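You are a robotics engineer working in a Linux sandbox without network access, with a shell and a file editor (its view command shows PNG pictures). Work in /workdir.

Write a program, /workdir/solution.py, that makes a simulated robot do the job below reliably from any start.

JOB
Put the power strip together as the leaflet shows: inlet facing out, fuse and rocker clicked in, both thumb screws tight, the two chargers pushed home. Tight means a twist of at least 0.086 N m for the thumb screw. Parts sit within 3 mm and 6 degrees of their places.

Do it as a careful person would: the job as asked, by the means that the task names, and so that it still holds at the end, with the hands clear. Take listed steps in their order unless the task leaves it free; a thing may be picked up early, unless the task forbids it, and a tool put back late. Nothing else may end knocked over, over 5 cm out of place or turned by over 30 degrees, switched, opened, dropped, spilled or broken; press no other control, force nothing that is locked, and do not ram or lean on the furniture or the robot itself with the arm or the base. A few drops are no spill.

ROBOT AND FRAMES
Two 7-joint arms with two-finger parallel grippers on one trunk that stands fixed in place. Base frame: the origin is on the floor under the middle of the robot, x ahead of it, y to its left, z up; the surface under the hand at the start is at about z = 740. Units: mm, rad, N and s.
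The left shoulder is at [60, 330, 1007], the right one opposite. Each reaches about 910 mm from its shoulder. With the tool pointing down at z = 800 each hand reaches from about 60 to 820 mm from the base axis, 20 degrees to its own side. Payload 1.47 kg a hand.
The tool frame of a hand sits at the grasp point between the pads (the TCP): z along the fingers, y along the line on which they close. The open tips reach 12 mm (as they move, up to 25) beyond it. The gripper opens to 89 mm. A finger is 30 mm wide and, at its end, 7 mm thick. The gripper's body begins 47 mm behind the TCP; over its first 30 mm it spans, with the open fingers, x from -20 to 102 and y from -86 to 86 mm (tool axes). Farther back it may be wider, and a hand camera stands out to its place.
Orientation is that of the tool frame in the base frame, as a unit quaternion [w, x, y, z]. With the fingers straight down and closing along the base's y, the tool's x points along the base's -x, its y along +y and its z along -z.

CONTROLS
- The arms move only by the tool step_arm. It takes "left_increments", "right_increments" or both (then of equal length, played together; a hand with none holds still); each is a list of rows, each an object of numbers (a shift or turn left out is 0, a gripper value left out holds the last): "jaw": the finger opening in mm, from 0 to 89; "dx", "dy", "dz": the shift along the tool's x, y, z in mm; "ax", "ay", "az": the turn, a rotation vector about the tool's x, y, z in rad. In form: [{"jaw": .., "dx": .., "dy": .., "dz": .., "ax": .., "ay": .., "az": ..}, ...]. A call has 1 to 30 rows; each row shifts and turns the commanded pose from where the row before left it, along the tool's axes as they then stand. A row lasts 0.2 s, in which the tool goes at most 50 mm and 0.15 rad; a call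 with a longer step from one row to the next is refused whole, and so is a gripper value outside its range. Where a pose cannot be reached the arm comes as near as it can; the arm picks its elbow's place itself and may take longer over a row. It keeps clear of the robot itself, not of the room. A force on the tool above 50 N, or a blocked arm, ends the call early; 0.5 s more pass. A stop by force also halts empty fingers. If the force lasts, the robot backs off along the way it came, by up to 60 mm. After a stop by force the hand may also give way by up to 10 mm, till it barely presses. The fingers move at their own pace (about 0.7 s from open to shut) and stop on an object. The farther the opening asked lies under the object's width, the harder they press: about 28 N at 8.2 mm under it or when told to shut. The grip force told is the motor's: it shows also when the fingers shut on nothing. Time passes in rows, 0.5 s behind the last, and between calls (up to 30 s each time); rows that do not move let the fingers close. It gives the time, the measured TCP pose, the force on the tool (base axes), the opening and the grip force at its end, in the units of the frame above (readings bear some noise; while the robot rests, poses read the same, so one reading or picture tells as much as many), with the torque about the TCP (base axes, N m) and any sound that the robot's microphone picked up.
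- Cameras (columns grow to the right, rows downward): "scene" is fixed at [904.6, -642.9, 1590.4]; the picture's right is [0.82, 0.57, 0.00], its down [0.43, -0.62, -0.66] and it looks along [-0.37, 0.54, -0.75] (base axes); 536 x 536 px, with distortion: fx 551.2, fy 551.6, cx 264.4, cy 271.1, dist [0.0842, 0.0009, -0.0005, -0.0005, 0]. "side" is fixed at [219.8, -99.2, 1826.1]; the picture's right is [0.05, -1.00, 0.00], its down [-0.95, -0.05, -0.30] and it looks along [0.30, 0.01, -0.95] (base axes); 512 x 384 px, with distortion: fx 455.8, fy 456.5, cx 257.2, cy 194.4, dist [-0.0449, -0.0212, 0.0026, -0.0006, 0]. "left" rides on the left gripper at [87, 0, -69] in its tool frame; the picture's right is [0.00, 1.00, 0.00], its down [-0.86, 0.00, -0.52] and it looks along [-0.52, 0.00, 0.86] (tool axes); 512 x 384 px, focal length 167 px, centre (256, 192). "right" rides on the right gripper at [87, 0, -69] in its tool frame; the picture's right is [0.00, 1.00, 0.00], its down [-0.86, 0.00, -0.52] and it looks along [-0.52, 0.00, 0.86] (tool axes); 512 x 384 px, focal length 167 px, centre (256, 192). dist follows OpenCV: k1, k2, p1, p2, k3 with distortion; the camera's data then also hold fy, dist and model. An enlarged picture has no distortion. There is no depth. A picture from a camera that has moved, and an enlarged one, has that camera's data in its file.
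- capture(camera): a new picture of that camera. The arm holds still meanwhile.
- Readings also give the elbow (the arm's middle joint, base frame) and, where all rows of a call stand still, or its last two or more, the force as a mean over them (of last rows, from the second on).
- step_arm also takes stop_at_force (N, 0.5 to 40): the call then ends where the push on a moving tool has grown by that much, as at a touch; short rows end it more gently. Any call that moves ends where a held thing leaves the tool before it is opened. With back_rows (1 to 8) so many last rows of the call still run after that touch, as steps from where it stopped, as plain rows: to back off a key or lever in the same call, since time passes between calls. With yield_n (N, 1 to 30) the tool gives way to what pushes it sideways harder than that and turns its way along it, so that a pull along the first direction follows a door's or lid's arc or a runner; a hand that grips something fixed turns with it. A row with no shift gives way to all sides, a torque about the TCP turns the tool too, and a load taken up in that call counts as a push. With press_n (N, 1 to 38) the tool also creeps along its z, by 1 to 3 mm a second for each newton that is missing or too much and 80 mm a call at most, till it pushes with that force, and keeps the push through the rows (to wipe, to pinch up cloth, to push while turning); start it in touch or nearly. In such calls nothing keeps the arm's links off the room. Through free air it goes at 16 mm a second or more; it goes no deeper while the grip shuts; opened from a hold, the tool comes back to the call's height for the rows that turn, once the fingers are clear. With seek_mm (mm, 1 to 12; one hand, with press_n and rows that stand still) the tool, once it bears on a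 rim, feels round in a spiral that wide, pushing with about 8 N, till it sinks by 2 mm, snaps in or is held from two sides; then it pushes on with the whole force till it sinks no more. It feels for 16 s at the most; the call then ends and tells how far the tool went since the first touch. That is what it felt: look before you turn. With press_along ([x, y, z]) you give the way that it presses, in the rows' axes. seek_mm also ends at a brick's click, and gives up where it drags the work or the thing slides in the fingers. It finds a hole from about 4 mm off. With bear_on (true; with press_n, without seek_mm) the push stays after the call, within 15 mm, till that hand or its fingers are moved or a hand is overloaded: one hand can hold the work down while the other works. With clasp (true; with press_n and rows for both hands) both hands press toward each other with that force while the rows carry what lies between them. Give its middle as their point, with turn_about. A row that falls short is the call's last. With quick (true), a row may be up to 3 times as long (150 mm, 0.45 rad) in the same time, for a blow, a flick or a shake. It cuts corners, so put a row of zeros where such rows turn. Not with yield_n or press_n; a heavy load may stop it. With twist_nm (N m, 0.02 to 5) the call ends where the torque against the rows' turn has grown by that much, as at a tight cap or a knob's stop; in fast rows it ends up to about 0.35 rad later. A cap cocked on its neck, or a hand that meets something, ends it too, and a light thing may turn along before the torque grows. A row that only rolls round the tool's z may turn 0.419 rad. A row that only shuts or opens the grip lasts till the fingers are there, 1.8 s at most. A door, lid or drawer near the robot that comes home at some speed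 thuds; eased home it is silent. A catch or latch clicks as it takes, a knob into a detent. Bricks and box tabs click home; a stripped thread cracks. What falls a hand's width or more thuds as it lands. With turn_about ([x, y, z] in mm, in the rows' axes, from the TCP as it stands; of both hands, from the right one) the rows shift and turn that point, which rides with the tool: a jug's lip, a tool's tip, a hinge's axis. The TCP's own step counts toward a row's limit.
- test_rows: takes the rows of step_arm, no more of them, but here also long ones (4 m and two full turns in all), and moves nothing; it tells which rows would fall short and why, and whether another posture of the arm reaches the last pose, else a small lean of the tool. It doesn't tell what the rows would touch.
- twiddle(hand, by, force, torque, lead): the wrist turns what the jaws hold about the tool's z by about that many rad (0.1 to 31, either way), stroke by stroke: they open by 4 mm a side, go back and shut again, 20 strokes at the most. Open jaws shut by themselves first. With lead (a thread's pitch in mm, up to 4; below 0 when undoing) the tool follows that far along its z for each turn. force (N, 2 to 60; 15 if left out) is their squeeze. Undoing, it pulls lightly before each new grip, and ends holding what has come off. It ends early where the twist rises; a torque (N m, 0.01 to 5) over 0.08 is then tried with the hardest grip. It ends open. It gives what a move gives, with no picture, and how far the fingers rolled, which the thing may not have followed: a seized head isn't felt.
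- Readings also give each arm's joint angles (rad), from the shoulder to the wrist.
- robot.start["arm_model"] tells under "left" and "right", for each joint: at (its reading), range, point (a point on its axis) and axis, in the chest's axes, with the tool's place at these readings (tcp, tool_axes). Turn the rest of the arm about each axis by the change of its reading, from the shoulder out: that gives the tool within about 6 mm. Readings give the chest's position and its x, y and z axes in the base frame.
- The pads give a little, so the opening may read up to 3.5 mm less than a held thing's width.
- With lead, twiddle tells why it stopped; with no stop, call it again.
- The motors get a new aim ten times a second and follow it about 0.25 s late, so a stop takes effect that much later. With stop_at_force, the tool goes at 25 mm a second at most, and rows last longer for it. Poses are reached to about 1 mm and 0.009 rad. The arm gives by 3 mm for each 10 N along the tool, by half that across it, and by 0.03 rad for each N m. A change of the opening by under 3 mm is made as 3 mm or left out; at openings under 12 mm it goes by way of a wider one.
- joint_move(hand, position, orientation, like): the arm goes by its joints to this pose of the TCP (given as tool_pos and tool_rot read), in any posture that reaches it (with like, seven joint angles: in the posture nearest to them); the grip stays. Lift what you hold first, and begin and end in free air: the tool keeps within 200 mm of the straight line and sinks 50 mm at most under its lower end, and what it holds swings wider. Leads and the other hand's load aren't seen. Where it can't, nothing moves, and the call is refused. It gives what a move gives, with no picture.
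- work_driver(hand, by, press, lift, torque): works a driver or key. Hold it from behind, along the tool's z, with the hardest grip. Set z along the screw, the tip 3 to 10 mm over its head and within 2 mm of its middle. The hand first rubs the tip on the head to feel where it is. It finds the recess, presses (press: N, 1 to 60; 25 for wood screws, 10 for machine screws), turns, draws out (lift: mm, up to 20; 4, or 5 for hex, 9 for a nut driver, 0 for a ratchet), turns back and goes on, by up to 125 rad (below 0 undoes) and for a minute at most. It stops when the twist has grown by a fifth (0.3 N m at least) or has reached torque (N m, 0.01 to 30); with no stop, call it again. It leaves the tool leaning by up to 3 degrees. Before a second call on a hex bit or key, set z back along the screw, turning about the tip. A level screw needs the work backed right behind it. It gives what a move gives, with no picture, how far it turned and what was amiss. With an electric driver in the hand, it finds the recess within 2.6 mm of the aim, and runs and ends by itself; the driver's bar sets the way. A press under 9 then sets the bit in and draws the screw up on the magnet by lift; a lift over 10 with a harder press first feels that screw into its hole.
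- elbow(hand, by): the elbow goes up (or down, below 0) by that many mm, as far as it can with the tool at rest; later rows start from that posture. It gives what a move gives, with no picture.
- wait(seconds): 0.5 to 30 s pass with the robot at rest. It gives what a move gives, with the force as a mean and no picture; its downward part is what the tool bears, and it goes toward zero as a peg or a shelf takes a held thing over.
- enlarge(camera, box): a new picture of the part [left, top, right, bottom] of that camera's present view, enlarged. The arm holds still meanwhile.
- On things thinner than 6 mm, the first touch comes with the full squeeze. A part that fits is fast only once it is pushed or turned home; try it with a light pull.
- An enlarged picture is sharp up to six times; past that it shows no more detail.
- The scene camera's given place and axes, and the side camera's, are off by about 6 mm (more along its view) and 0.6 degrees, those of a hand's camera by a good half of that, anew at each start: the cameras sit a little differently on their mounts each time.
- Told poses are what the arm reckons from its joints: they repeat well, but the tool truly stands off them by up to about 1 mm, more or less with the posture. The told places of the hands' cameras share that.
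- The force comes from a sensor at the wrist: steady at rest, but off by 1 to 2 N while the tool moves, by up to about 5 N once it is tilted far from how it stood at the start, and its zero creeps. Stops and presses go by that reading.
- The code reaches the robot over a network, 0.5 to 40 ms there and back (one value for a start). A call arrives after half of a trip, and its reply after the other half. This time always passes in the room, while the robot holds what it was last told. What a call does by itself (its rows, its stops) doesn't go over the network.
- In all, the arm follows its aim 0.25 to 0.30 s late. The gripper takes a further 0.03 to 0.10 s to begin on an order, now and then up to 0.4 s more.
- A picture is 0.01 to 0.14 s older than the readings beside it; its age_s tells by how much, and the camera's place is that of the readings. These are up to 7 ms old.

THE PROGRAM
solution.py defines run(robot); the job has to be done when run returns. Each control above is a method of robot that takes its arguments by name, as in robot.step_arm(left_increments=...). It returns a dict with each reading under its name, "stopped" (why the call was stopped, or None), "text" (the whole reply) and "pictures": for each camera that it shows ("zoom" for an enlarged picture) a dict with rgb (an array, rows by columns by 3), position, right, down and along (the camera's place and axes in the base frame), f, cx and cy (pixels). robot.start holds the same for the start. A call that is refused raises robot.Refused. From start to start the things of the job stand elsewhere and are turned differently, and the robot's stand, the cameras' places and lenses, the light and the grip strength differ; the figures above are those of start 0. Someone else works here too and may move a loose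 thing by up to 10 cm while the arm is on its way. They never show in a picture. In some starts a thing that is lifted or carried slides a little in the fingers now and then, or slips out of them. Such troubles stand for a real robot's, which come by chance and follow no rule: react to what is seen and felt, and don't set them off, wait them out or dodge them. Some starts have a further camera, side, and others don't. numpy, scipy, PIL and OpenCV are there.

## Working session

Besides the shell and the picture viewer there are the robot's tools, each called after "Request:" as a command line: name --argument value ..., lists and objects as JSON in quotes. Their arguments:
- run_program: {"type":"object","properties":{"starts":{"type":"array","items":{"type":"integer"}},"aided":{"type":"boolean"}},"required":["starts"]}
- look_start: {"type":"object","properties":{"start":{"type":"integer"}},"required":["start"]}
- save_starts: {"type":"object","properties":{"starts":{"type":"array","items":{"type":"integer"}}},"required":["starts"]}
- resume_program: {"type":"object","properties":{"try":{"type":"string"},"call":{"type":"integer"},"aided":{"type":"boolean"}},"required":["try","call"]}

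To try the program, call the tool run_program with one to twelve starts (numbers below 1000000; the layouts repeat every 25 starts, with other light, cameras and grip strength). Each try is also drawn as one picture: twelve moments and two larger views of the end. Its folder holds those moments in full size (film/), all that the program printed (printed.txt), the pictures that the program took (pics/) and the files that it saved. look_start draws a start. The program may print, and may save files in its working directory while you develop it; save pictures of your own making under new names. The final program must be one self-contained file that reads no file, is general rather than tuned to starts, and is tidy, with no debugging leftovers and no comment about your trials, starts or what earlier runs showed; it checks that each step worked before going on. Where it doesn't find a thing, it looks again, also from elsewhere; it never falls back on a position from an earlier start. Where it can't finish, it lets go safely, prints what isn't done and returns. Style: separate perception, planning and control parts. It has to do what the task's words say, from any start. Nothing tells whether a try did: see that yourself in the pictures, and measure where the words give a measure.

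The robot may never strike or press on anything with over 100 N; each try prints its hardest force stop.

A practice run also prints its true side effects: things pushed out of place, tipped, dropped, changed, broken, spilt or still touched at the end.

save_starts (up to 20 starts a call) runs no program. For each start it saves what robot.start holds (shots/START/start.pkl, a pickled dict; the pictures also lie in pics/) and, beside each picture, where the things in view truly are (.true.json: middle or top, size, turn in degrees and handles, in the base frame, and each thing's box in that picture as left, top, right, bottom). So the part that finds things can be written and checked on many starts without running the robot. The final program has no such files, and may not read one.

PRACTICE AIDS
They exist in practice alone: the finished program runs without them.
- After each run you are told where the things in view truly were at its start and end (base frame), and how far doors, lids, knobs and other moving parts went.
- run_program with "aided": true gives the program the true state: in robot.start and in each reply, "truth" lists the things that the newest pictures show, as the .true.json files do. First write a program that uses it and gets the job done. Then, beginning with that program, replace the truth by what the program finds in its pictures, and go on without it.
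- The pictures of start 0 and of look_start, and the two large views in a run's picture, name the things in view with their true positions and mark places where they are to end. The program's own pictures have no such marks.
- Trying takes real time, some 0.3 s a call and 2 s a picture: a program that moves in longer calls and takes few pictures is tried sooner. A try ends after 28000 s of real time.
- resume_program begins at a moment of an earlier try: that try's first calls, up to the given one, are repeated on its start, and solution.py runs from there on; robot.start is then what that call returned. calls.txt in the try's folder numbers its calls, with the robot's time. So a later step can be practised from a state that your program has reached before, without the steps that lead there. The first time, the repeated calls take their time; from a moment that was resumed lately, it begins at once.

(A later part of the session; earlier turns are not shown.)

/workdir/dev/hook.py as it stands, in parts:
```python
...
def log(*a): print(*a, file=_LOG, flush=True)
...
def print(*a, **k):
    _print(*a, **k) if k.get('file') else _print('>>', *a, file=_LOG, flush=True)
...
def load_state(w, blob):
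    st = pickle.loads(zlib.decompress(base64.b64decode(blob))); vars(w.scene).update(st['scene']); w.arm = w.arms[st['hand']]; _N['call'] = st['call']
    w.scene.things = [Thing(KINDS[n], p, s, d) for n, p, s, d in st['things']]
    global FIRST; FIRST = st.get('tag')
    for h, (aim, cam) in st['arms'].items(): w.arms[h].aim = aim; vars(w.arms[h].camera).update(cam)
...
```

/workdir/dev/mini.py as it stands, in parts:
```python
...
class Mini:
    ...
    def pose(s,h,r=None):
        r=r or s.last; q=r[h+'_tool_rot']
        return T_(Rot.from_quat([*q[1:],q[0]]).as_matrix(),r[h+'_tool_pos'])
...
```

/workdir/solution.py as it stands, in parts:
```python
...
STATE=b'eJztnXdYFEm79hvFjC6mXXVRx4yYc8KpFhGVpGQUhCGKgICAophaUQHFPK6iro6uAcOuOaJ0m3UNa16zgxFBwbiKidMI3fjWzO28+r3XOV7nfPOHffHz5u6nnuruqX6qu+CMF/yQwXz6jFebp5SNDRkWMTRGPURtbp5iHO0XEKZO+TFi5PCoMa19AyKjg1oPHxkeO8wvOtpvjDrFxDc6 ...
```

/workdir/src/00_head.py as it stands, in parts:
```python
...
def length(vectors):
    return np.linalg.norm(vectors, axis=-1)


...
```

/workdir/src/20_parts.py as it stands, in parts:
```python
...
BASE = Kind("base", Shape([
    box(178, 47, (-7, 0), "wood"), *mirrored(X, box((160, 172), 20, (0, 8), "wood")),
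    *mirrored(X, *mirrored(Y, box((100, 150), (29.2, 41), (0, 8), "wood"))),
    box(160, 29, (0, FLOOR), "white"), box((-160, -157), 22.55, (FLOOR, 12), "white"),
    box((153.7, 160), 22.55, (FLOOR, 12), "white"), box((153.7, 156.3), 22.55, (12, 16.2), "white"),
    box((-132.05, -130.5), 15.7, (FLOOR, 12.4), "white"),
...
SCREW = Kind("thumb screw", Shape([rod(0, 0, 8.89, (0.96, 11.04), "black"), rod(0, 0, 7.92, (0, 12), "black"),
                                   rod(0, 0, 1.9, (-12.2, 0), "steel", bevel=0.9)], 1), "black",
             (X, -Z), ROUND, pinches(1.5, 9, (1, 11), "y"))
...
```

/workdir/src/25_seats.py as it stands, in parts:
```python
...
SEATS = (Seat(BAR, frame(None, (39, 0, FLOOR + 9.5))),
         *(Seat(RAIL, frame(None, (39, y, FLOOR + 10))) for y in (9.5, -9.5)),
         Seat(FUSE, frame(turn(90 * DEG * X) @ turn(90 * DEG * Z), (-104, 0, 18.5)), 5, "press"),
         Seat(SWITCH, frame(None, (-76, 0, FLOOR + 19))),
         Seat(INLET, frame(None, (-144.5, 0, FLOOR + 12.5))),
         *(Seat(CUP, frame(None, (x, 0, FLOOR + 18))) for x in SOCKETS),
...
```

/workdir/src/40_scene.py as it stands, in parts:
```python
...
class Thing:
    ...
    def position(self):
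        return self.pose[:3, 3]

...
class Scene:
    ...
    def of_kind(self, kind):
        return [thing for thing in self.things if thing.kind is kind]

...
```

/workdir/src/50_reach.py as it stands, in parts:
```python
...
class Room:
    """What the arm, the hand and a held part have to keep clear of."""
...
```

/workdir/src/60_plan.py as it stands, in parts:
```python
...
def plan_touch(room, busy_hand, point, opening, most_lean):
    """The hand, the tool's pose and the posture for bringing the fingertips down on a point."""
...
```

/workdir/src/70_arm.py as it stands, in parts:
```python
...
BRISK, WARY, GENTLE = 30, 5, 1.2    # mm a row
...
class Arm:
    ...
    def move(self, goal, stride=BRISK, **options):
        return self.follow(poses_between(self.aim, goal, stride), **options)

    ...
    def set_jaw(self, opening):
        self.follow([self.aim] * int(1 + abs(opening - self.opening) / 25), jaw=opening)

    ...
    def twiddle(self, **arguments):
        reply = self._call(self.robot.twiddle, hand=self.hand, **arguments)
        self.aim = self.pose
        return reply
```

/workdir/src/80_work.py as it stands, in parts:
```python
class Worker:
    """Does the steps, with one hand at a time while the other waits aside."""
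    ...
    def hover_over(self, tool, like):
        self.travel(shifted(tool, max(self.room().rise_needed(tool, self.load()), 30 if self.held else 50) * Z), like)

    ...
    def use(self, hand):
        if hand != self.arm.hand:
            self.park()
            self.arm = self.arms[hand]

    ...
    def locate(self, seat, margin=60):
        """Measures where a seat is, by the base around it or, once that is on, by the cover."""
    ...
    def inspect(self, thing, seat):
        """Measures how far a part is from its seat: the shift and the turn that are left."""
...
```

```bash
cd /workdir && cat src/80_work.py mk.py dev/hook.py exp/res.py dev/t_plan.py dev/off.py dev/ed.py
```

```text
class Worker:
    """Does the steps, with one hand at a time while the other waits aside."""

    def __init__(self, robot):
        self.scene = Scene()
        self.arms = {hand: Arm(robot, hand) for hand in HANDS}
        self.arm = self.arms["right"]
        self.held, self.in_hand = None, None
        self.sightings = {}

    # Getting about

    def room(self):
        return Room(self.scene, [self.held])

    def load(self):
        """Points of the hand and of what it holds, in the tool's axes."""
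        hand = hand_outline(self.arm.opening, self.arm.opening)
        if not self.held:
            return hand
        points = self.held.kind.shape.points
        return np.vstack([hand, carry(self.in_hand, points[some_of(len(points), 200)])])

    def travel(self, tool, like=None):
        """Goes to a pose in free air: by a low way or, where the robot won't take that, by a higher one."""
        room = self.room()
        for extra in (0, 0, 50, 110):
            joints = room.posture(self.arm.hand, shifted(tool, extra * Z), like)[0]
            way = joints is not None and room.way(self.arm.hand, self.arm.joints, joints, self.load())
            with suppress(Refusal):
                for station in way or ():
                    self.arm.swing(station)
                if way:
                    if extra:
                        self.arm.move(tool)
                    return
            self.withdraw(40)
        raise Trouble("no free way was found for the arm")

    def hover_over(self, tool, like):
        self.travel(shifted(tool, max(self.room().rise_needed(tool, self.load()), 30 if self.held else 50) * Z), like)

    def withdraw(self, least=0):
        rise = max(self.room().rise_needed(self.arm.pose, self.load()), least)
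        if rise > 3:
            self.arm.follow(poses_between(self.arm.aim, shifted(self.arm.aim, min(rise, 15) * Z), WARY)[:-1]
                            + poses_between(shifted(self.arm.aim, min(rise, 15) * Z), shifted(self.arm.aim, rise * Z), 15))

    def park(self):
        side = np.sign(SHOULDERS[self.arm.hand][1])
        self.travel(frame(turn(side * 20 * DEG * Z) @ FINGERS_DOWN, (290, side * 470, 1020)))

    def use(self, hand):
        if hand != self.arm.hand:
            self.park()
            self.arm = self.arms[hand]

    # Looking

    def prepare(self):
        """Learns the colours, the table and the cameras' places on the hands."""
        for arm in self.arms.values():
            arm.camera.learn_colours(arm.camera.picture((256, 192), 1))
            self.scene.learn_table(arm.camera.picture((256, 192), 1))
            for opening in (WIDEST, 60, 36, 16):
                arm.set_jaw(opening)
                arm.camera.study_fingers()
            arm.set_jaw(WIDEST)
        self.use("left")

    def look_at(self, point, distance, yaw=0):
        """Brings a camera over a point. Tells whether it got there."""
        self.use("left" if point[1] > 0 else "right")
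        tool = viewpoint(self.room(), self.arm.hand, point, distance, yaw)
        if tool is not None:
            self.travel(tool)
        return tool is not None

    def survey(self):
        near, middle = self.scene.table_low[0], (self.scene.table_low[1] + self.scene.table_high[1]) / 2
        for ahead, aside in ((130, 350), (340, 350), (340, 0), (130, 0), (130, -350), (340, -350)):
            if self.look_at(np.array([near + ahead, middle + aside, TABLE]), 370):
                self.scene.scan(self.arm.camera)

    def locate(self, seat, margin=60):
        """Measures where a seat is, by the base around it or, once that is on, by the cover."""
        guide, guide_on_base = self.scene.of_kind(BASE)[0], np.eye(4)
        for cover in self.scene.of_kind(COVER):
            if cover.seated and seat.kind is not COVER:
                guide, guide_on_base = cover, next(other.pose for other in SEATS if other.kind is COVER)
        on_guide = inverse(guide_on_base) @ seat.pose
        picture = self.scene.close_up(self.arm.camera, carry(guide.pose @ on_guide, seat.kind.shape.corners), margin,
                                      [guide, self.held])
        if self.held:
            picture.obstacles.append((self.held.kind.shape, picture.tool @ self.in_hand, 1.0))
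        known = (guide, self.arm.hand) in self.sightings
        last = self.sightings.get((guide, self.arm.hand), guide.pose)
        estimate = best_fit(picture, guide.kind.shape, [last], 1 if known else 4,
                            covariance_of((0.6, 0.6, 0.3) if known else (2, 2, 0.7), (0.1, 0.1, 0.2)))
        if estimate.edges > 0.4:
            self.sightings[guide, self.arm.hand] = guide.pose = last = estimate.pose
        return last @ on_guide

    def measure_held(self):
        """Measures how the part sits between the fingers."""
        shape = self.held.kind.shape
        picture = self.arm.camera.picture_of(carry(self.arm.pose @ self.in_hand, shape.corners), 8)
        axes, tips = picture.tool[:3, :3], carry(picture.tool, 18 * Z)
        both = np.kron(np.eye(2), axes)
        poses = [swung(picture.tool @ self.in_hand, angle * DEG * axes[:, 1], tips) for angle in (0, 5, -5, 10, -10, 16, -16)]
        firm, slid = (both @ covariance_of(*doubts) @ both.T
                      for doubts in (((0.6, 0.5, 0.2), (0.5, 0.15, 0.7)), ((1, 0.5, 1), (0.5, 2, 0.7))))
        estimate = plainest(0.06, best_fit(picture, shape, poses[:1], 1.5, firm, axes.T[:2]),
                            best_fit(picture, shape, poses, 8, slid, axes.T[::2]))
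        if estimate.score < 0.2:
            raise Trouble(f"the {self.held.kind.name} isn't seen between the fingers")
        self.in_hand = inverse(picture.tool) @ estimate.pose

    # Handling

    def approach(self, things, goal):
        """Plans a carry of one of these things and comes to hover over it. Gives the thing and the carry."""
        for _ in range(4):
            plans = [(plan_transfer(Room(self.scene, [thing]), thing, goal), thing) for thing in things]
            plans = [plan for plan in plans if plan[0]]
            if not plans:
                raise Trouble("no grip was found")
            transfer, thing = min(plans, key=lambda plan: plan[0].cost)
            self.use(transfer.hand)
            grip, before = transfer.grip, thing.pose
            gap = Room(self.scene, [thing]).gap(transfer.source.part @ grip.tool, grip.width, grip.opening())
            self.hover_over(transfer.source.part @ grip.tool, transfer.source.joints)
            for other in list(self.scene.things):
                if other.loose and other is not thing and length(other.points - self.arm.pose[:3, 3] * [1, 1, 0] - TABLE * Z).min() < 55:
                    self.scene.follow(self.arm.camera, other)
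            if not self.scene.follow(self.arm.camera, thing) and thing in self.scene.things:
                self.travel(viewpoint(self.room(), self.arm.hand, thing.position, 220, heading(self.arm.pose[:3, 0])))
                self.scene.follow(self.arm.camera, thing)
                self.hover_over(transfer.source.part @ grip.tool, transfer.source.joints)
            if thing not in self.scene.things:
                raise Trouble(f"the {thing.kind.name} isn't where it was")
            transfer.source.part = thing.pose @ inverse(before) @ transfer.source.part
            if Room(self.scene, [thing]).gap(transfer.source.part @ grip.tool, grip.width, grip.opening()) > min(0.7 * gap, 2):
                return thing, transfer
        raise Trouble("the plan didn't settle")

    def pick(self, thing, transfer):
        arm, grip, room = self.arm, transfer.grip, Room(self.scene, [thing])
        tool = transfer.source.part @ grip.tool
        opening = next((grip.opening(play) for play in (14, 11, 8)
                        if room.gap(tool, grip.width, grip.opening(play)) > 2.5), grip.opening())
        tips = carry(tool, hand_outline(grip.width, opening))
        height = (tips[:, 2] - self.scene.ground(tips)).min()
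        arm.set_jaw(opening)
        arm.move(frame(tool[:3, :3], (*tool[:2, 3], arm.aim[2, 3])))
        if arm.move(shifted(tool, max(3 - height, 0) * Z), WARY, stop_at_force=5)["stopped"]:
            raise Trouble("the fingers met something on their way down")
        if height < 3:
            touched = arm.move(shifted(tool, -(height + 3) * Z), 0.6, stop_at_force=3)["stopped"]
            arm.move(shifted(arm.aim, min(height, 1.5) * Z) if touched else tool)
        arm.set_jaw(0)
        if not within(arm.opening - grip.width, -4.5, 3):
            raise Trouble(f"the fingers shut to {arm.opening:.1f} mm, not on the {thing.kind.name}")
        self.held, self.in_hand = thing, inverse(grip.tool)
        self.withdraw(30)
        self.measure_held()

    def let_go(self, pose, width):
        self.arm.set_jaw(width)
        self.held.pose, self.held = pose, None

    def lower(self, part):
        """Lowers the held part toward a pose till it bears on something. Gives how much too high it then is."""
        arm, tool = self.arm, part @ inverse(self.in_hand)
        drop = arm.pose[2, 3] - tool[2, 3]
        arm.move(shifted(arm.aim, -(drop + 3.5) * Z), GENTLE, stop_at_force=3.5)
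        return arm.pose[2, 3] - tool[2, 3]

    def put_down(self, transfer):
        self.hover_over(transfer.target.part @ inverse(self.in_hand), transfer.target.joints)
        self.measure_held()
        self.arm.move(shifted(transfer.target.part, 7 * Z) @ inverse(self.in_hand), WARY, stop_at_force=5)
        self.lower(transfer.target.part)
        self.let_go(transfer.target.part, transfer.grip.opening(10))
        self.withdraw(50)
        self.arm.set_jaw(WIDEST)

    def insert(self, seat, goal, transfer):
        arm, twin, thing = self.arm, inverse(goal) @ transfer.target.part, self.held
        self.hover_over(goal @ twin @ inverse(self.in_hand), transfer.target.joints)
        self.measure_held()
        part = shifted(self.locate(seat), seat.standoff * Z) @ twin
        entry = max(4 - self.room().headroom(carry(part, seat.kind.shape.points)), 6)
        arm.move(shifted(part, entry * Z) @ inverse(self.in_hand), WARY)
        high = self.lower(part)
        print("  high", round(high, 2))
        if high > 2:
            down = (-arm.pose[2, :3]).tolist()
            arm.follow([arm.aim] * 2, press_n=8, seek_mm=3, press_along=down)
            high = arm.pose[2, 3] - (part @ inverse(self.in_hand))[2, 3]
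            print("  after seek", round(high, 2))
        if seat.kind is FUSE:
            arm.move(shifted(arm.aim, 0.8 * Z))
            self.measure_held()
            part = self.locate(seat, 12) @ twin
            tool = part @ inverse(self.in_hand)
            arm.settle(shifted(tool, (arm.aim - tool)[2, 3] * Z), part[:3, 2])
            self.measure_held()
        self.let_go(arm.pose @ self.in_hand, transfer.grip.opening())
        self.withdraw(45)
        arm.set_jaw(WIDEST)

    def inspect(self, thing, seat):
        """Measures how far a part is from its seat: the shift and the turn that are left."""
        home = self.locate(seat)
        home = max(home @ seat.kind.twins, key=lambda twin: (twin[:3, :3] * thing.pose[:3, :3]).sum())
        picture = self.scene.close_up(self.arm.camera, carry(home, seat.kind.shape.corners), 14, [thing])
        poses = [shifted(home, up * Z) for up in np.arange(0, seat.standoff + 7, 3)] + [thing.pose]
        estimate = plainest(0.06, best_fit(picture, seat.kind.shape, [home], 1, covariance_of((0.7, 0.7, 0.2), (0.1, 0.1, 2))),
                            best_fit(picture, seat.kind.shape, poses, 1.5, covariance_of(0.7, 2), keep=4))
        thing.pose = estimate.pose
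        return offset(estimate.pose, home)

    def press_home(self, thing, seat):
        home = self.locate(seat)
        top = np.r_[home[:2, 3], carry(home, seat.kind.shape.points)[:, 2].max()]
        hand, tool, joints = plan_touch(Room(self.scene, [thing]), self.arm.hand, top, 0, 30 * DEG)
        self.use(hand)
        arm = self.arm
        self.hover_over(tool, joints)
        tool = shifted(tool, self.locate(seat)[:3, 3] - home[:3, 3])
        arm.set_jaw(0)
        arm.move(shifted(tool, (seat.standoff + 8) * Z), WARY, stop_at_force=5)
        arm.move(shifted(tool, -6 * Z), GENTLE, stop_at_force=3)
        print("  touch", round(arm.pose[2, 3] - tool[2, 3], 2))
        for force in (8, 15, 22, 30, 38):
            arm.follow([arm.aim] * 3, press_n=force, press_along=(-arm.pose[2, :3]).tolist())
            print("  pressed", force, round(arm.pose[2, 3] - tool[2, 3], 2))
        self.withdraw(45)
        arm.set_jaw(WIDEST)

    def tighten(self, thing, seat):
        home = self.locate(seat)
        tips = np.r_[home[:2, 3], thing.position[2] + 2.5]
        hand, tool, joints = plan_touch(Room(self.scene, [thing]), self.arm.hand, tips, 18, 0)
        self.use(hand)
        arm = self.arm
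        self.hover_over(tool, joints)
        print("  off", self.inspect(thing, seat))
        tool = shifted(tool, np.r_[self.locate(seat)[:2, 3], thing.position[2] + 2.5] - tips)
        arm.set_jaw(34)
        arm.move(tool, WARY, stop_at_force=5)
        for _ in range(4):
            reply = arm.twiddle(by=6.3, force=15, torque=0.1, lead=0.7)
            print("  off", self.inspect(thing, seat))
        self.withdraw(45)
        arm.set_jaw(WIDEST)

    def do(self, seat):
        goal = shifted(self.scene.of_kind(BASE)[0].pose @ seat.pose, seat.standoff * Z)
        things = [thing for thing in self.scene.of_kind(seat.kind) if thing.loose]
        for _ in range(3):
            thing, transfer = self.approach(things, goal)
            self.pick(thing, transfer)
            if transfer.final:
                self.insert(seat, goal, transfer)
                print("  off", self.inspect(thing, seat))
                if seat.finish:
                    {"press": self.press_home, "screw": self.tighten}[seat.finish](thing, seat)
                    print("  off", self.inspect(thing, seat))
                thing.seated = True
                return thing
            self.put_down(transfer)
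            things = [thing]


def run(robot):
    worker = Worker(robot)
    worker.prepare()
    worker.survey()
    for seat in SEATS:
        worker.do(seat)
#!/usr/bin/env python3
# mk.py final | mk.py dev [exp.py] [state.pkl]
import sys,glob,base64,zlib
s=''.join(open(f).read().rstrip('\n')+'\n\n\n' for f in sorted(glob.glob('/workdir/src/*.py'))).rstrip('\n')+'\n'
if sys.argv[1]=='dev':
    s+=open('/workdir/dev/hook.py').read()
    for a in sys.argv[2:]:
        s+=open(a).read() if a.endswith('.py') else f'\nSTATE={base64.b64encode(zlib.compress(open(a,"rb").read()))!r}\n'
open('/workdir/solution.py','w').write(s);compile(s,'solution.py','exec')

# ---------------------------------------------------------------- dev hooks (never in the final file)
import pickle, time, base64, zlib, traceback, sys
np.set_printoptions(precision=2, suppress=True, linewidth=200)
_LOG = open('log.txt', 'w'); _N = dict(call=0, pic=0, fit=0); _FITS = []
def log(*a): print(*a, file=_LOG, flush=True)
_print = print
def print(*a, **k):
    _print(*a, **k) if k.get('file') else _print('>>', *a, file=_LOG, flush=True)
class Spy:
    def __init__(s, r): s.r = r; s.start = r.start; s.Refused = r.Refused; s.last = r.start
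    def __getattr__(s, name):
        f = getattr(s.r, name)
        def g(**k):
            try: r = f(**k)
            except s.Refused as e: log('  REFUSED', name, e); raise
            _N['call'] += 1
            if name == 'enlarge':
                _N['pic'] += 1; r['pictures']['zoom']['n'] = _N['call']; s.truth = r.get('truth'); return r
            h = k.get('hand') or ('left' if 'left_increments' in k else 'right'); s.last = r
            rows = k.get(h + '_increments', []); opt = {a: (np.round(b, 2).tolist()) for a, b in k.items() if 'increments' not in a and a not in ('hand', 'position', 'orientation', 'like')}
            extra = [l for l in r['text'].split('\n') if l and not l.startswith(('left_', 'right_', 'time_s', 'chest')) and 'joints allow' not in l]
            extra = [l.split('; the commanded')[0].replace('the force on the tool changed by as much as was asked', 'force') for l in extra]
            log(f"  #{_N['call']} t{r['time_s']:.1f} {name[:4]} {h[0]} n{len(rows)} j{rows[0].get('jaw','') if rows else ''}", opt or '', np.array(r[h + '_tool_pos']), 'F', np.array(r[h + '_contact_force']), 'w', r[h + '_grip_width'], r[h + '_finger_force'],
                ('dq %.2f' % np.abs(np.array(k['like']) - r[h + '_joint angles']).max()) if 'like' in k else '', *extra)
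            return r
        return g
_pf = Camera.picture_from
def _picture_from(s, raw):
    p = _pf(s, raw); p.n = raw.get('n'); p.hand = s.arm.hand; return p
Camera.picture_from = _picture_from
KINDS = {k.name: k for k in [*COUNTS, LEAFLET]}; _SH = {id(k.shape): k.name for k in KINDS.values()}
def _overlay(p, shape, T, lab):
    im = p.rgb[:, :, ::-1].copy(); P, uv, n, _ = p.outline(shape, T, 900)
    for u, nn in zip(uv, n): cv2.circle(im, tuple(np.round(u * 8).astype(int)), 7, (0, 255, 0) if p.edge_support(u[None], nn[None], 1.6) > .5 else (0, 0, 255), -1, cv2.LINE_AA, 3)
    cv2.putText(im, lab, (3, 16), 0, .55, (0, 255, 255), 1, cv2.LINE_AA); return im
def _note(who, p, shape, start, e, more=''):
    d = offset(e.pose, start); name = _SH.get(id(shape), '?')
    if 'held' in who: d = np.kron(np.eye(2), p.tool[:3, :3]).T @ d
    log(f'  fit#{p.n} {who} {name} e{e.edges:.2f} c{e.colour:.2f} seen{e.seen:.2f} d', d[:3], d[3:] / DEG, 'at', e.pose[:3, 3], more)
    cv2.imwrite(f'f{p.n:04d}_{who}.jpg', _overlay(p, shape, e.pose, f'{p.n} {who} {e.edges:.2f} {e.colour:.2f}'), [1, 92])
    _FITS.append(dict(n=p.n, who=who, kind=name, start=start, pose=e.pose, tool=p.tool, cam=p.pose, balance=p.balance, hand=p.hand, edges=e.edges, colour=e.colour, opening=_W.arm.opening,
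                      obstacles=[(_SH.get(id(a), 'hand'), b, c) for a, b, c in p.obstacles]))
_bf = best_fit; _pl = plainest
def best_fit(p, shape, poses, *a, **k):
    e = _bf(p, shape, poses, *a, **k); who = sys._getframe(1).f_code.co_name; e.src = (p, shape, poses[0])
    if who == 'locate': _note(who, p, shape, poses[0], e)
    return e
def plainest(m, *es):
    e = _pl(m, *es); who = sys._getframe(1).f_code.co_name
    if who != 'refit': _note(who.replace('measure_', ''), *es[0].src, e, '/'.join(f'{a.edges:.2f}' for a in es))
    return e
_rf = Scene.refit
def _refit(s, p, kind, pose, r):
    e = _rf(s, p, kind, pose, r)
    if sys._getframe(2).f_code.co_name != 'scan': _note('follow', p, kind.shape, pose, e)
    return e
Scene.refit = _refit
_pt = plan_transfer
def plan_transfer(room, thing, *a, **k):
    t = time.time(); p = _pt(room, thing, *a, **k); ln = lambda T: round(np.arccos(np.clip(-T[2, 2], -1, 1)) / DEG)
    log(f' plan {thing.kind.name}', thing.position, f'{time.time()-t:.1f}s', p and (p.hand, 'w', float(p.grip.width), 'lean', ln(p.source.part @ p.grip.tool), ln(p.target.part @ p.grip.tool), 'cost', round(float(p.cost), 2), p.final, inverse(p.grip.tool)[:3, 3]))
    return p
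def save_state(w, tag):
    st = dict(things=[(t.kind.name, t.pose, t.score, t.seated) for t in w.scene.things], scene={k: v for k, v in vars(w.scene).items() if k != 'things'}, tag=tag, hand=w.arm.hand, call=_N['call'],
              arms={h: (a.aim, {k: v for k, v in vars(a.camera).items() if k not in ('robot', 'arm')}) for h, a in w.arms.items()})
    pickle.dump(st, open(f'state_{tag}.pkl', 'wb')); log(f'== state {tag} call {_N["call"]} cpu {time.process_time():.0f}')
def load_state(w, blob):
    st = pickle.loads(zlib.decompress(base64.b64decode(blob))); vars(w.scene).update(st['scene']); w.arm = w.arms[st['hand']]; _N['call'] = st['call']
    w.scene.things = [Thing(KINDS[n], p, s, d) for n, p, s, d in st['things']]
    global FIRST; FIRST = st.get('tag')
    for h, (aim, cam) in st['arms'].items(): w.arms[h].aim = aim; vars(w.arms[h].camera).update(cam)
_wi = Worker.__init__
def _init(s, r):
    global _W
    _W = s; _wi(s, r)
Worker.__init__ = _init
_do = Worker.do
def _do2(s, seat):
    i = [a is seat for a in SEATS].index(True); save_state(s, i); log('STEP', i, seat.kind.name)
    if i == 0:
        for h, a in s.arms.items(): log('mount', h, offset(a.camera.in_tool, CAMERA_IN_TOOL) / [1, 1, 1, DEG, DEG, DEG], np.sqrt(np.diag(a.camera.doubt)) / [1, 1, 1, DEG, DEG, DEG])
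        log('table', s.scene.table_low, s.scene.table_high, [(t.kind.name[:6], *t.position.round().astype(int).tolist(), round(float(t.score), 2)) for t in s.scene.things])
    return _do(s, seat)
Worker.do = _do2
_run = run
def main(robot): _run(robot)
def run(robot):
    try: main(Spy(robot))
    except Exception: log(traceback.format_exc()); _print(traceback.format_exc()[-300:])
    pickle.dump(_FITS, open('fits.pkl', 'wb')); save_state(_W, 'end')
def main(robot):
    w=Worker(robot);load_state(w,STATE)
    for seat in SEATS[FIRST or 3:]: w.do(seat)
exec(open('/workdir/dev/off.py').read())
KINDS={k.name:k for k in [*COUNTS,LEAFLET]}
def load(st):
    th,lo,hi=pickle.load(open(f'/workdir/d2/scene{st}.pkl','rb'));sc=Scene();sc.things=[Thing(KINDS[n],p,s) for n,p,s in th];sc.table_low,sc.table_high=lo,hi;return sc
def desc(T): return f'{np.arccos(np.clip(-T[2,2],-1,1))/DEG:.0f}'
if __name__=='__main__':
  for st in map(int,sys.argv[1:]):
    sc=load(st);base=sc.of_kind(BASE)[0];out=[];T0=time.time()
    for seat in SEATS:
        goal=shifted(base.pose@seat.pose,seat.standoff*Z);t0=time.time();txt=seat.kind.name[:4]+':'
        for k in range(3):
            c=[(plan_transfer(Room(sc,[t]),t,goal),t) for t in sc.of_kind(seat.kind) if t.loose]
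            p,t=min(c,key=lambda a:a[0].cost if a[0] else 99)
            if not p: txt+=f'NONE{t.position.round()}';break
            txt+=f'{p.hand[0]}{desc(p.source.part@p.grip.tool)}>{desc(p.target.part@p.grip.tool)},{p.cost:.1f}'+('' if p.final else '+')
            t.pose=p.target.part
            if p.final: break
        t.pose=base.pose@seat.pose;t.seated=True;out.append(txt+(f'({time.time()-t0:.0f}s)' if time.time()-t0>4 else ''))
    print(st,f'{time.time()-T0:.0f}s',' '.join(out),flush=True)
# offline helpers: loads src/*, fake robot over the survey mosaics
import glob,pickle,time,sys,os
for _f in sorted(glob.glob('/workdir/src/*.py')): exec(compile(open(_f).read(),_f,'exec'))
exec(open('/workdir/dev/data.py').read())
from types import SimpleNamespace as NS
np.set_printoptions(precision=2,suppress=True,linewidth=200);cv2.setNumThreads(1)
def mosaic(fs):
    r=[rawpic(f) for f in fs];d=dict(r[0]);im=np.zeros((1518,2024,3),'u1')
    for t in r:
        x,y=round(d['cx']-t['cx']),round(d['cy']-t['cy']);im[y:y+384,x:x+512]=t['rgb']
    d['rgb']=im;return d
def tool_of(raw): return frame(Rotation.from_matrix(np.array([raw["right"], raw["down"], raw["along"]]).T).as_matrix(),raw['position'])@inverse(CAMERA_IN_TOOL)
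class Fake:
    def __init__(s,start):
        s.z=zooms(f'006_start{start}');s.cams={h:Camera(s,NS(hand=h,opening=88.8,pose=None)) for h in HANDS};s.n=0
    def calibrate(s):
        out=[]
        for h,i,w in(('right',68,33),('left',103,102)):
            c=s.cams[h];raw=rawpic(s.z[w]);c.arm.pose=tool_of(raw);c.learn_colours(c.picture_from(raw))
            raw=rawpic(s.z[i]);c.arm.pose=tool_of(raw);out.append(c.learn_place(c.picture_from(raw)))
        return out
    def at(s,k):
        i=17*k+(k>3);s.m=mosaic(s.z[i:i+16]);c=s.cams['right' if k<4 else 'left'];c.arm.pose=tool_of(s.m);return c
    def enlarge(s,camera,box):
        s.n+=1;m=s.m;z=512/(box[2]-box[0]);d=dict(m,f=m['f']*z/6,cx=(256-box[0])*z,cy=(192-box[1])*z);k=6/z
        im=cv2.GaussianBlur(m['rgb'],(0,0),.35*k) if k>1.5 else m['rgb']
        d['rgb']=cv2.warpAffine(im,np.array([[k,0,m['cx']-.5-k*(d['cx']-.5)],[0,k,m['cy']-.5-k*(d['cy']-.5)]]),(512,384),flags=cv2.INTER_LINEAR|cv2.WARP_INVERSE_MAP,borderValue=(128,64,128))
        return {'pictures':{'zoom':d}}
def overlay(p,items,sc=1):
    im=cv2.resize(p.rgb[:,:,::-1],None,fx=sc,fy=sc,interpolation=cv2.INTER_CUBIC if sc>1 else cv2.INTER_AREA)
    for sh,T,*lab in items:
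        P,uv,n,_=p.outline(sh,T,900)
        for u,nn in zip(uv,n): cv2.circle(im,tuple(np.round(((u+.5)*sc-.5)*8).astype(int)),6,(0,255,0) if p.edge_support(u[None],nn[None],1.6)>.5 else (0,0,255),-1,cv2.LINE_AA,3)
        if lab and len(uv): cv2.putText(im,lab[0],tuple(np.int32(np.clip(uv.min(0)*sc,12,999))),0,.45,(0,255,255),1,cv2.LINE_AA)
    return im
def tile(ims,cols,name='/workdir/v/a.png'):
    ims=list(ims)
    while len(ims)%cols: ims.append(np.zeros_like(ims[0]))
    cv2.imwrite(name,np.vstack([np.hstack(ims[i:i+cols]) for i in range(0,len(ims),cols)]))
KIND_OF={'copper earth bar':BAR,'brass contact rail':RAIL,'mains inlet':INLET,'switch block':SWITCH,'socket cup':CUP,'strip cover':COVER,'cartridge fuse':FUSE,'red rocker':ROCKER,'thumb screw':SCREW,'green charger':GREEN_CHARGER,'yellow charger':YELLOW_CHARGER}
KINDS={k.name:k for k in [*COUNTS,LEAFLET]}
def fits_of(run):
    R=glob.glob(f'/workdir/runs/{run}*')[0];F=pickle.load(open(R+'/fits.pkl','rb'));js=[(f,json.load(open(f[:-4]+'.json'))) for f in sorted(glob.glob(R+'/pics/*_zoom.png'))]
    ns=[int(l.split()[0]) for l in open(R+'/calls.txt') if 'enlarge' in l][-len(js):];file=dict(zip(ns,[f for f,_ in js]))
    shift=ns[-1]-max(f['n'] for f in F) if not all(f['n'] in file for f in F) else 0
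    for f in F: f['file']=file.get(f['n']+shift)
    return F
def pic_of(f):
    p=Picture(rawpic(f['file']),f['tool'],inverse(f['tool'])@f['cam'],f['balance']);o=round(f.get('opening',89))
    p.obstacles=[(hand_shape(o,o,False) if n=='hand' else KINDS[n].shape,T,g) for n,T,g in f.get('obstacles',[('hand',f['tool']@FINGER_AXES,.6)])];return p
def sub(p,a,b):
    p='/workdir/src/'+p if '/' not in p else p;s=open(p).read();assert s.count(a)==1,(p,s.count(a),a);open(p,'w').write(s.replace(a,b))
def between(p,a,b,new):
    p='/workdir/src/'+p if '/' not in p else p;s=open(p).read();i=s.index(a);j=s.index(b,i+1) if b else len(s);open(p,'w').write(s[:i]+new+s[j:])
```

```bash
cd /workdir && ls runs | tail -5; grep -n "STEP\|== state" runs/012_start1017/log.txt; sed -n '/STEP 13/,$p' runs/012_start1017/log.txt | cut -c1-260 | tail -62; cat summ.txt | head -30 | cut -c1-250
```

```text
008_start1017
009_start1017
010_start1017
011_start1017
012_start1017
1:== state 3 call 201 cpu 1
2:STEP 3 fuse
54:== state 4 call 242 cpu 26
55:STEP 4 switch block
77:== state 5 call 260 cpu 33
78:STEP 5 inlet
101:== state 6 call 279 cpu 38
102:STEP 6 socket cup
131:== state 7 call 300 cpu 43
132:STEP 7 socket cup
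158:== state 8 call 320 cpu 46
159:STEP 8 socket cup
184:== state 9 call 340 cpu 49
185:STEP 9 socket cup
208:== state 10 call 359 cpu 52
209:STEP 10 cover
233:== state 11 call 379 cpu 56
234:STEP 11 rocker
281:== state 12 call 415 cpu 62
282:STEP 12 thumb screw
337:== state 13 call 458 cpu 74
338:STEP 13 thumb screw
392:== state 14 call 502 cpu 84
393:STEP 14 green charger
410:== state end call 502 cpu 84
  fit#468 held thumb screw e0.75 c0.89 seen0.84 d [ 0.2   0.01 -0.31] [ 0.02 -0.07 -0.02] at [ 348.39 -196.03  778.74] 0.75/0.76
  #469 t719.0 join r n0 j  [ 535.  -343.4  891. ] F [-0.2 -0.5 -0.3] w 18.0 28.3 dq 0.03
  #470 t719.9 join r n0 j  [ 535.6 -343.3  849.9] F [ 0.2 -0.2 -0.1] w 18.0 27.5 dq 0.02
  fit#471 held thumb screw e0.79 c0.90 seen0.84 d [ 0.18  0.01 -0.16] [ 0.03 -0.06 -0.04] at [ 535.47 -323.25  830.37] 0.79/0.79
  fit#472 locate cover e0.89 c0.98 seen0.50 d [-0.1   0.32 -0.01] [ 0.   -0.02  0.07] at [ 536.08 -178.8   775.23] 
  #473 t721.9 step r n5 j  [ 535.9 -343.5  827.4] F [-0.2 -0.4  0.1] w 18.0 27.8 
  #474 t724.2 step r n9 j {'stop_at_force': 3.5} [ 536.3 -343.8  818.1] F [-0.5 -0.4  2.7] w 18.0 27.8 
>>   high -2.59
  #475 t725.2 step r n1 j23.0  [ 536.3 -344.1  817.8] F [-0.2 -1.   2.2] w 22.8 0.1 
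  #476 t727.0 step r n6 j  [ 535.6 -344.2  862.6] F [ 0.  -0.5  0. ] w 22.8 0.1 
  #477 t728.5 step r n3 j89.0  [ 535.7 -344.1  862.4] F [-0.1 -0.4  0.1] w 88.7 0.1 
  fit#478 locate cover e0.83 c0.93 seen0.98 d [-0.14  0.37 -0.04] [ 0.03 -0.01 -0.05] at [ 535.94 -178.43  775.19] 
  fit#479 inspect thumb screw e0.89 c0.94 seen0.89 d [ 0.18 -0.39  4.3 ] [0.48 0.05 0.  ] at [ 536.13 -323.8   796.15] 0.26/0.89
>>   off [ 0.18 -0.39  4.3   0.01  0.    0.  ]
  fit#480 locate cover e0.83 c0.93 seen0.97 d [-0.05 -0.31  0.06] [-0.01 -0.   -0.  ] at [ 535.89 -178.74  775.24] 
  #481 t731.3 join r n0 j  [ 535.4 -323.6  873.6] F [ 0.  -0.5  0.3] w 88.7 0.0 dq 0.05
  fit#482 locate cover e0.91 c0.97 seen0.34 d [-0.35 -0.14 -0.08] [ 0.04 -0.02 -0.06] at [ 535.55 -178.88  775.16] 
  fit#483 inspect thumb screw e0.89 c1.00 seen1.00 d [ 0.8  -0.29  4.82] [0.16 0.02 0.07] at [ 536.17 -324.15  796.57] 0.58/0.89
>>   off [ 0.8  -0.29  4.82  0.    0.    0.  ]
  fit#484 locate cover e0.95 c0.97 seen0.34 d [-0.08  0.13 -0.04] [0.04 0.   0.01] at [ 535.47 -178.75  775.13] 
  #485 t733.5 step r n3 j34.0  [ 535.5 -323.8  873.6] F [-0.1 -0.4  0.1] w 34.0 0.0 
  #486 t736.1 step r n10 j {'stop_at_force': 5} [ 534.5 -323.8  823.1] F [-0.3 -0.2 -0.3] w 34.0 0.1 
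  #487 t762.8 twid r n0 j {'by': 6.3, 'force': 15, 'torque': 0.1, 'lead': 0.7} [ 535.3 -324.4  823.1] F [-0.3 -0.4  0.1] w 27.5 0.1  fingers rolled: 6.301 strokes: 4
  fit#488 locate cover e0.91 c0.98 seen0.27 d [-0.44 -0.45 -0.  ] [ 0.   -0.03 -0.02] at [ 535.03 -179.2   775.12] 
  fit#489 inspect thumb screw e0.89 c1.00 seen0.93 d [0.66 0.03 3.98] [0.12 0.12 0.  ] at [ 535.47 -324.17  795.6 ] 0.48/0.89
>>   off [0.66 0.03 3.98 0.   0.   0.  ]
  #490 t790.4 twid r n0 j {'by': 6.3, 'force': 15, 'torque': 0.1, 'lead': 0.7} [ 535.8 -324.9  822.7] F [-0.1 -0.6  0.1] w 27.2 0.0  fingers rolled: 6.301 strokes: 4
  fit#491 locate cover e0.89 c0.95 seen0.27 d [-0.15 -0.54  0.03] [ 0.   -0.01 -0.04] at [ 534.88 -179.73  775.15] 
  fit#492 inspect thumb screw e0.88 c1.00 seen0.93 d [ 0.87 -0.17  3.34] [0.12 0.03 0.  ] at [ 535.43 -324.91  794.98] 0.49/0.88
>>   off [ 0.87 -0.17  3.34  0.    0.    0.  ]
  #493 t818.1 twid r n0 j {'by': 6.3, 'force': 15, 'torque': 0.1, 'lead': 0.7} [ 535.3 -324.3  821.6] F [-0.2 -0.4 -0.2] w 26.5 0.2  fingers rolled: 6.301 strokes: 4
  fit#494 locate cover e0.89 c0.93 seen0.26 d [-0.31  0.46  0.05] [-0.01 -0.01 -0.04] at [ 534.57 -179.27  775.2 ] 
  fit#495 inspect thumb screw e0.86 c1.00 seen0.93 d [ 0.9  -0.26  2.74] [ 0.11 -0.    0.  ] at [ 535.05 -324.53  794.44] 0.72/0.86
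>>   off [ 0.9  -0.26  2.74  0.   -0.    0.  ]
  #496 t846.1 twid r n0 j {'by': 6.3, 'force': 15, 'torque': 0.1, 'lead': 0.7} [ 535.6 -325.   821. ] F [-0.3 -0.3 -0.2] w 26.5 0.0  fingers rolled: 6.301 strokes: 4
  fit#497 locate cover e0.88 c0.93 seen0.27 d [ 0.05 -1.02  0.01] [ 0.02 -0.01  0.02] at [ 534.62 -180.29  775.21] 
  fit#498 inspect thumb screw e0.82 c0.99 seen0.93 d [-0.1   0.01  0.93] [0.01 0.05 0.01] at [ 534.14 -325.28  792.6 ] 0.82/0.87
>>   off [-0.1   0.01  0.93  0.    0.    0.  ]
  #499 t848.4 step r n6 j  [ 535.4 -325.   866.4] F [-0.5 -0.4  0. ] w 26.5 0.1 
  #500 t850.2 step r n3 j89.0  [ 535.5 -325.1  866.2] F [-0.1 -0.3 -0.1] w 88.7 0.0 
  fit#501 locate cover e0.92 c0.97 seen0.35 d [0.39 0.13 0.08] [ 0.01 -0.03 -0.04] at [ 535.01 -180.16  775.29] 
  fit#502 inspect thumb screw e0.89 c0.80 seen1.00 d [ 0.85 -0.    2.24] [0.03 0.02 0.  ] at [ 535.38 -325.17  793.96] 0.83/0.89
>>   off [ 0.85 -0.    2.24  0.    0.    0.  ]
== state 14 call 502 cpu 84
STEP 14 green charger
Traceback (most recent call last):
  File "solution.py", line 1729, in run
    try: main(Spy(robot))
         ~~~~^^^^^^^^^^^^
  File "solution.py", line 1734, in main
    for seat in SEATS[FIRST or 3:]: w.do(seat)
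                                    ~~~~^^^^^^
  File "solution.py", line 1724, in _do2
    return _do(s, seat)
  File "solution.py", line 1621, in do
    thing, transfer = self.approach(things, goal)
                      ~~~~~~~~~~~~~^^^^^^^^^^^^^^
  File "solution.py", line 1485, in approach
    raise Trouble("no grip was found")
<run_path>.Trouble: no grip was found

== state end call 502 cpu 84
== 0 ['scene', 'right', 'left', 'side'] [ 904.6 -642.9 1590.4] (536, 536, 3) [409.8, 215.1, 1045.6] [545.4, -288.8, 999.1] [0.0, 0.1, 1006.7] 167.4 (384, 512, 3)
   brass contact rail [642, 316, 758] [186, 7, 20] 81 0 [748, 768]
   brass contact rail [711, 143, 750] [186, 7, 20] 90 0 [740, 760]
   cartridge fuse [426, -68, 743] [6, 32, 6] -92 0 [740, 746]
   copper earth bar [568, 260, 757] [186, 6, 19] -77 0 [748, 767]
   green charger [821, 206, 758] [36, 36, 64] -108 100 [735, 782]
   mains inlet [462, -21, 752] [24, 26, 25] -15 0 [740, 765]
   red rocker [482, -145, 748] [18, 26, 16] -1 0 [740, 756]
   socket cup [448, -328, 758] [42, 44, 36] -173 0 [740, 776]
   socket cup [453, -236, 758] [42, 44, 36] -161 0 [740, 776]
   socket cup [459, -522, 758] [42, 44, 36] -75 0 [740, 776]
   socket cup [604, -400, 758] [42, 44, 36] -47 0 [740, 776]
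   strip cover [697, -137, 756] [320, 58, 33] -86 0 [740, 773]
   switch block [437, 102, 759] [22, 30, 38] -133 0 [740, 778]
   thumb screw [431, -156, 749] [18, 18, 24] 62 90 [740, 758]
   thumb screw [748, 146, 749] [18, 18, 24] -166 90 [740, 758]
   yellow charger [467, 40, 758] [36, 36, 64] -10 100 [735, 782]
== 1 ['scene', 'right', 'left', 'side'] [ 421.5  899.4 1649.7] (536, 536, 3) [356.1, 163.0, 1090.1] [439.4, -217.3, 997.5] [0.0, 0.0, 1006.9] 167.4 (384, 512, 3)
   brass contact rail [763, 190, 758] [186, 7, 20] -90 0 [748, 768]
   brass contact rail [791, 61, 750] [186, 7, 20] 3 0 [740, 760]
   cartridge fuse [581, -198, 743] [6, 32, 6] -81 0 [740, 746]
   copper earth bar [682, 200, 757] [186, 6, 19] -84 0 [748, 767]
   green charger [855, 166, 758] [36, 36, 64] 53 100 [735, 782]
   mains inlet [558, 79, 752] [24, 26, 25] 98 0 [740, 765]
   red rocker [557, -240, 748] [18, 26, 16] -129 0 [740, 756]
   socket cup [592, -525, 758] [42, 44, 36] 27 0 [740, 776]
   socket cup [623, -449, 758] [42, 44, 36] 104 0 [740, 776]
   socket cup [693, -546, 758] [42, 44, 36] 160 0 [740, 776]
   socket cup [745, -458, 758] [42, 44, 36] -77 0 [740, 776]
   strip cover [818, -175, 756] [320, 58, 33] -104 0 [740, 773]
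```

```bash
cd /workdir && cat > exp/tw.py <<'E'
def main(robot):
    w=Worker(robot);load_state(w,STATE)
    seat=SEATS[13];thing=min(w.scene.of_kind(SCREW),key=lambda t:length(t.position-(w.scene.of_kind(BASE)[0].pose@seat.pose)[:3,3]))
    home = w.locate(seat)
    tips = np.r_[home[:2, 3], thing.position[2] + 4]
    hand, tool, joints = plan_touch(Room(w.scene, [thing]), w.arm.hand, tips, 18, 0)
    w.use(hand);arm=w.arm
    w.hover_over(tool, joints)
    arm.set_jaw(34)
    arm.move(tool, WARY, stop_at_force=5)
    for k in range(3):
        r=arm.twiddle(by=20, force=15, torque=0.12, lead=0.7); log(r['text'][-700:]);log(r['stopped'],list(r.keys()))
        print("  off", w.inspect(thing, seat))
E
./mk.py dev exp/tw.py runs/012_start1017/state_14.pkl
```

```text
(no output)
```

Request:
resume_program --try "012_start1017" --call 502

```text
start 1017: the program ran to its end; ended at 928 s after 13 calls; force stops 0; side effects: none; picture: runs/013_start1017/film.png
truly, at the start (base frame, mm): copper earth bar middle [577.0, 17.0, 749.0], turned 7.0 degrees; brass contact rail middle [569.0, 140.0, 758.0], turned -90.0 degrees; brass contact rail middle [492.0, 270.0, 756.0], turned -76.0 degrees; mains inlet middle [371.0, 95.0, 752.0], turned 70.0 degrees; switch block middle [461.0, -113.0, 759.0], turned -105.0 degrees; socket cup middle [411.0, -624.0, 758.0], turned 81.0 degrees; socket cup middle [415.0, -317.0, 758.0], turned 4.0 degrees; socket cup middle [556.0, -485.0, 758.0], turned 18.0 degrees; socket cup middle [470.0, -486.0, 758.0], turned -167.0 degrees; strip cover middle [634.0, -194.0, 756.0], turned -98.0 degrees; cartridge fuse middle [419.0, -162.0, 743.0], turned -93.0 degrees; red rocker middle [402.0, -57.0, 748.0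], turned -106.0 degrees; thumb screw middle [601.0, 126.0, 757.0], turned -87.0 degrees; thumb screw middle [348.0, -196.0, 749.0], turned -33.0 degrees; green charger middle [688.0, 109.0, 758.0], turned -112.0 degrees; yellow charger middle [389.0, 242.0, 758.0], turned -55.0 degrees
truly, at the end (base frame, mm): copper earth bar middle [534.0, -220.0, 762.0], turned 90.0 degrees; brass contact rail middle [544.0, -220.0, 763.0], turned 90.0 degrees; brass contact rail middle [525.0, -220.0, 763.0], turned -90.0 degrees; mains inlet middle [535.0, -36.0, 765.0], turned -90.0 degrees; switch block middle [535.0, -104.0, 772.0], turned -90.0 degrees; socket cup middle [535.0, -288.0, 771.0], turned -90.0 degrees; socket cup middle [534.0, -151.0, 771.0], turned 90.0 degrees; socket cup middle [535.0, -243.0, 771.0], turned 90.0 degrees; socket cup middle [535.0, -196.0, 771.0], turned -90.0 degrees; strip cover middle [535.0, -180.0, 775.0], turned -90.0 degrees; cartridge fuse middle [535.0, -76.0, 768.0], turned -89.0 degrees; red rocker middle [535.0, -104.0, 793.0], turned -90.0 degrees; thumb screw middle [534.0, -54.0, 793.0], turned -25.0 degrees; thumb screw middle [535.0, -325.0, 792.0], turned -117.0 degrees; green charger middle [688.0, 109.0, 758.0], turned -112.0 degrees; yellow charger middle [389.0, 242.0, 758.0], turned -55.0 degrees
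```

```bash
cd /workdir && cut -c1-420 runs/013_start1017/log.txt | grep -v "^left_\|^right_\|^chest"; ls runs/013_start1017
```

```text
  fit#503 locate cover e0.91 c0.93 seen0.36 d [0.08 0.26 0.09] [ 0.05 -0.03  0.16] at [ 535.09 -179.9   775.38] 
  #504 t852.6 join r n0 j  [ 535.1 -324.6  872.8] F [-0.6 -0.5 -0.1] w 88.7 0.1 dq 0.10
  #505 t854.4 step r n3 j34.0  [ 535.2 -324.3  873. ] F [ 0.  -0.5 -0.2] w 34.0 0.1 
  #506 t857.1 step r n11 j {'stop_at_force': 5} [ 534.6 -324.5  823.1] F [-0.3 -0.4 -0.1] w 34.0 0.2 
  #507 t904.2 twid r n0 j {'by': 20, 'force': 15, 'torque': 0.12, 'lead': 0.7} [ 534.7 -325.7  822.6] F [-0.2 -0.1 -0.1] w 26.5 0.1  fingers rolled: 11.833 strokes: 6 stopped: the twist at the wrist rose to the torque asked for
_grip_width: 88.7
fingers rolled: 11.833
strokes: 6
stopped: the twist at the wrist rose to the torque asked for
the twist at the wrist rose to the torque asked for ['stopped', 'text', 'time_s', 'left_tool_pos', 'left_tool_rot', 'left_contact_force', 'left_mean force', 'left_ft_torque', 'left_grip_width', 'left_finger_force', 'left_joint angles', 'left_elbow', 'right_tool_pos', 'right_tool_rot', 'right_contact_force', 'right_mean force', 'right_ft_torque', 'right_grip_width', 'right_finger_force', 'right_joint angles', 'right_e
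  fit#508 locate cover e0.91 c0.87 seen0.23 d [-0.54 -0.15  0.32] [-0.08  0.07  0.24] at [ 534.55 -180.05  775.71] 
  fit#509 inspect thumb screw e0.79 c1.00 seen0.93 d [ 0.2  -0.18  0.13] [ 0. -0.  0.] at [ 535.28 -325.23  792.35] 0.79/0.79
>>   off [ 0.2  -0.18  0.13  0.   -0.    0.  ]
  #510 t915.8 twid r n0 j {'by': 20, 'force': 15, 'torque': 0.12, 'lead': 0.7} [ 534.7 -325.8  822.6] F [-0.3 -0.2 -0.5] w 26.5 0.1  fingers rolled: 0.017 strokes: 2 stopped: the twist at the wrist rose to the torque asked for
t_grip_width: 88.7
fingers rolled: 0.017
strokes: 2
stopped: the twist at the wrist rose to the torque asked for
the twist at the wrist rose to the torque asked for ['stopped', 'text', 'time_s', 'left_tool_pos', 'left_tool_rot', 'left_contact_force', 'left_mean force', 'left_ft_torque', 'left_grip_width', 'left_finger_force', 'left_joint angles', 'left_elbow', 'right_tool_pos', 'right_tool_rot', 'right_contact_force', 'right_mean force', 'right_ft_torque', 'right_grip_width', 'right_finger_force', 'right_joint angles', 'right_e
  fit#511 locate cover e0.91 c0.89 seen0.26 d [-0.42  0.12  0.15] [-0.03  0.07  0.11] at [ 534.14 -179.93  775.85] 
  fit#512 inspect thumb screw e0.81 c1.00 seen0.93 d [ 0.11 -0.21  0.02] [ 0.  0. -0.] at [ 535.05 -325.13  792.46] 0.81/0.81
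>>   off [ 0.11 -0.21  0.02  0.    0.   -0.  ]
  #513 t927.7 twid r n0 j {'by': 20, 'force': 15, 'torque': 0.12, 'lead': 0.7} [ 534.8 -325.7  822.6] F [-0.1 -0.5 -0.4] w 26.5 0.1  fingers rolled: 0.017 strokes: 2 stopped: the twist at the wrist rose to the torque asked for
t_grip_width: 88.7
fingers rolled: 0.017
strokes: 2
stopped: the twist at the wrist rose to the torque asked for
the twist at the wrist rose to the torque asked for ['stopped', 'text', 'time_s', 'left_tool_pos', 'left_tool_rot', 'left_contact_force', 'left_mean force', 'left_ft_torque', 'left_grip_width', 'left_finger_force', 'left_joint angles', 'left_elbow', 'right_tool_pos', 'right_tool_rot', 'right_contact_force', 'right_mean force', 'right_ft_torque', 'right_grip_width', 'right_finger_force', 'right_joint angles', 'right_e
  fit#514 locate cover e0.88 c0.91 seen0.30 d [-0.27 -0.34  0.05] [-0.01  0.11  0.03] at [ 533.87 -180.27  775.9 ] 
  fit#515 inspect thumb screw e0.76 c1.00 seen0.93 d [ 0.06 -0.05 -0.03] [-0.01 -0.01  0.01] at [ 534.83 -325.3   792.5 ] 0.76/0.76
>>   off [ 0.06 -0.05 -0.03 -0.   -0.    0.  ]
== state end call 515 cpu 5
calls.txt
f0503_locate.jpg
f0508_locate.jpg
f0509_inspect.jpg
f0511_locate.jpg
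f0512_inspect.jpg
f0514_locate.jpg
f0515_inspect.jpg
film
film.png
fits.pkl
log.txt
pics
printed.txt
solution.py
state_end.pkl
```

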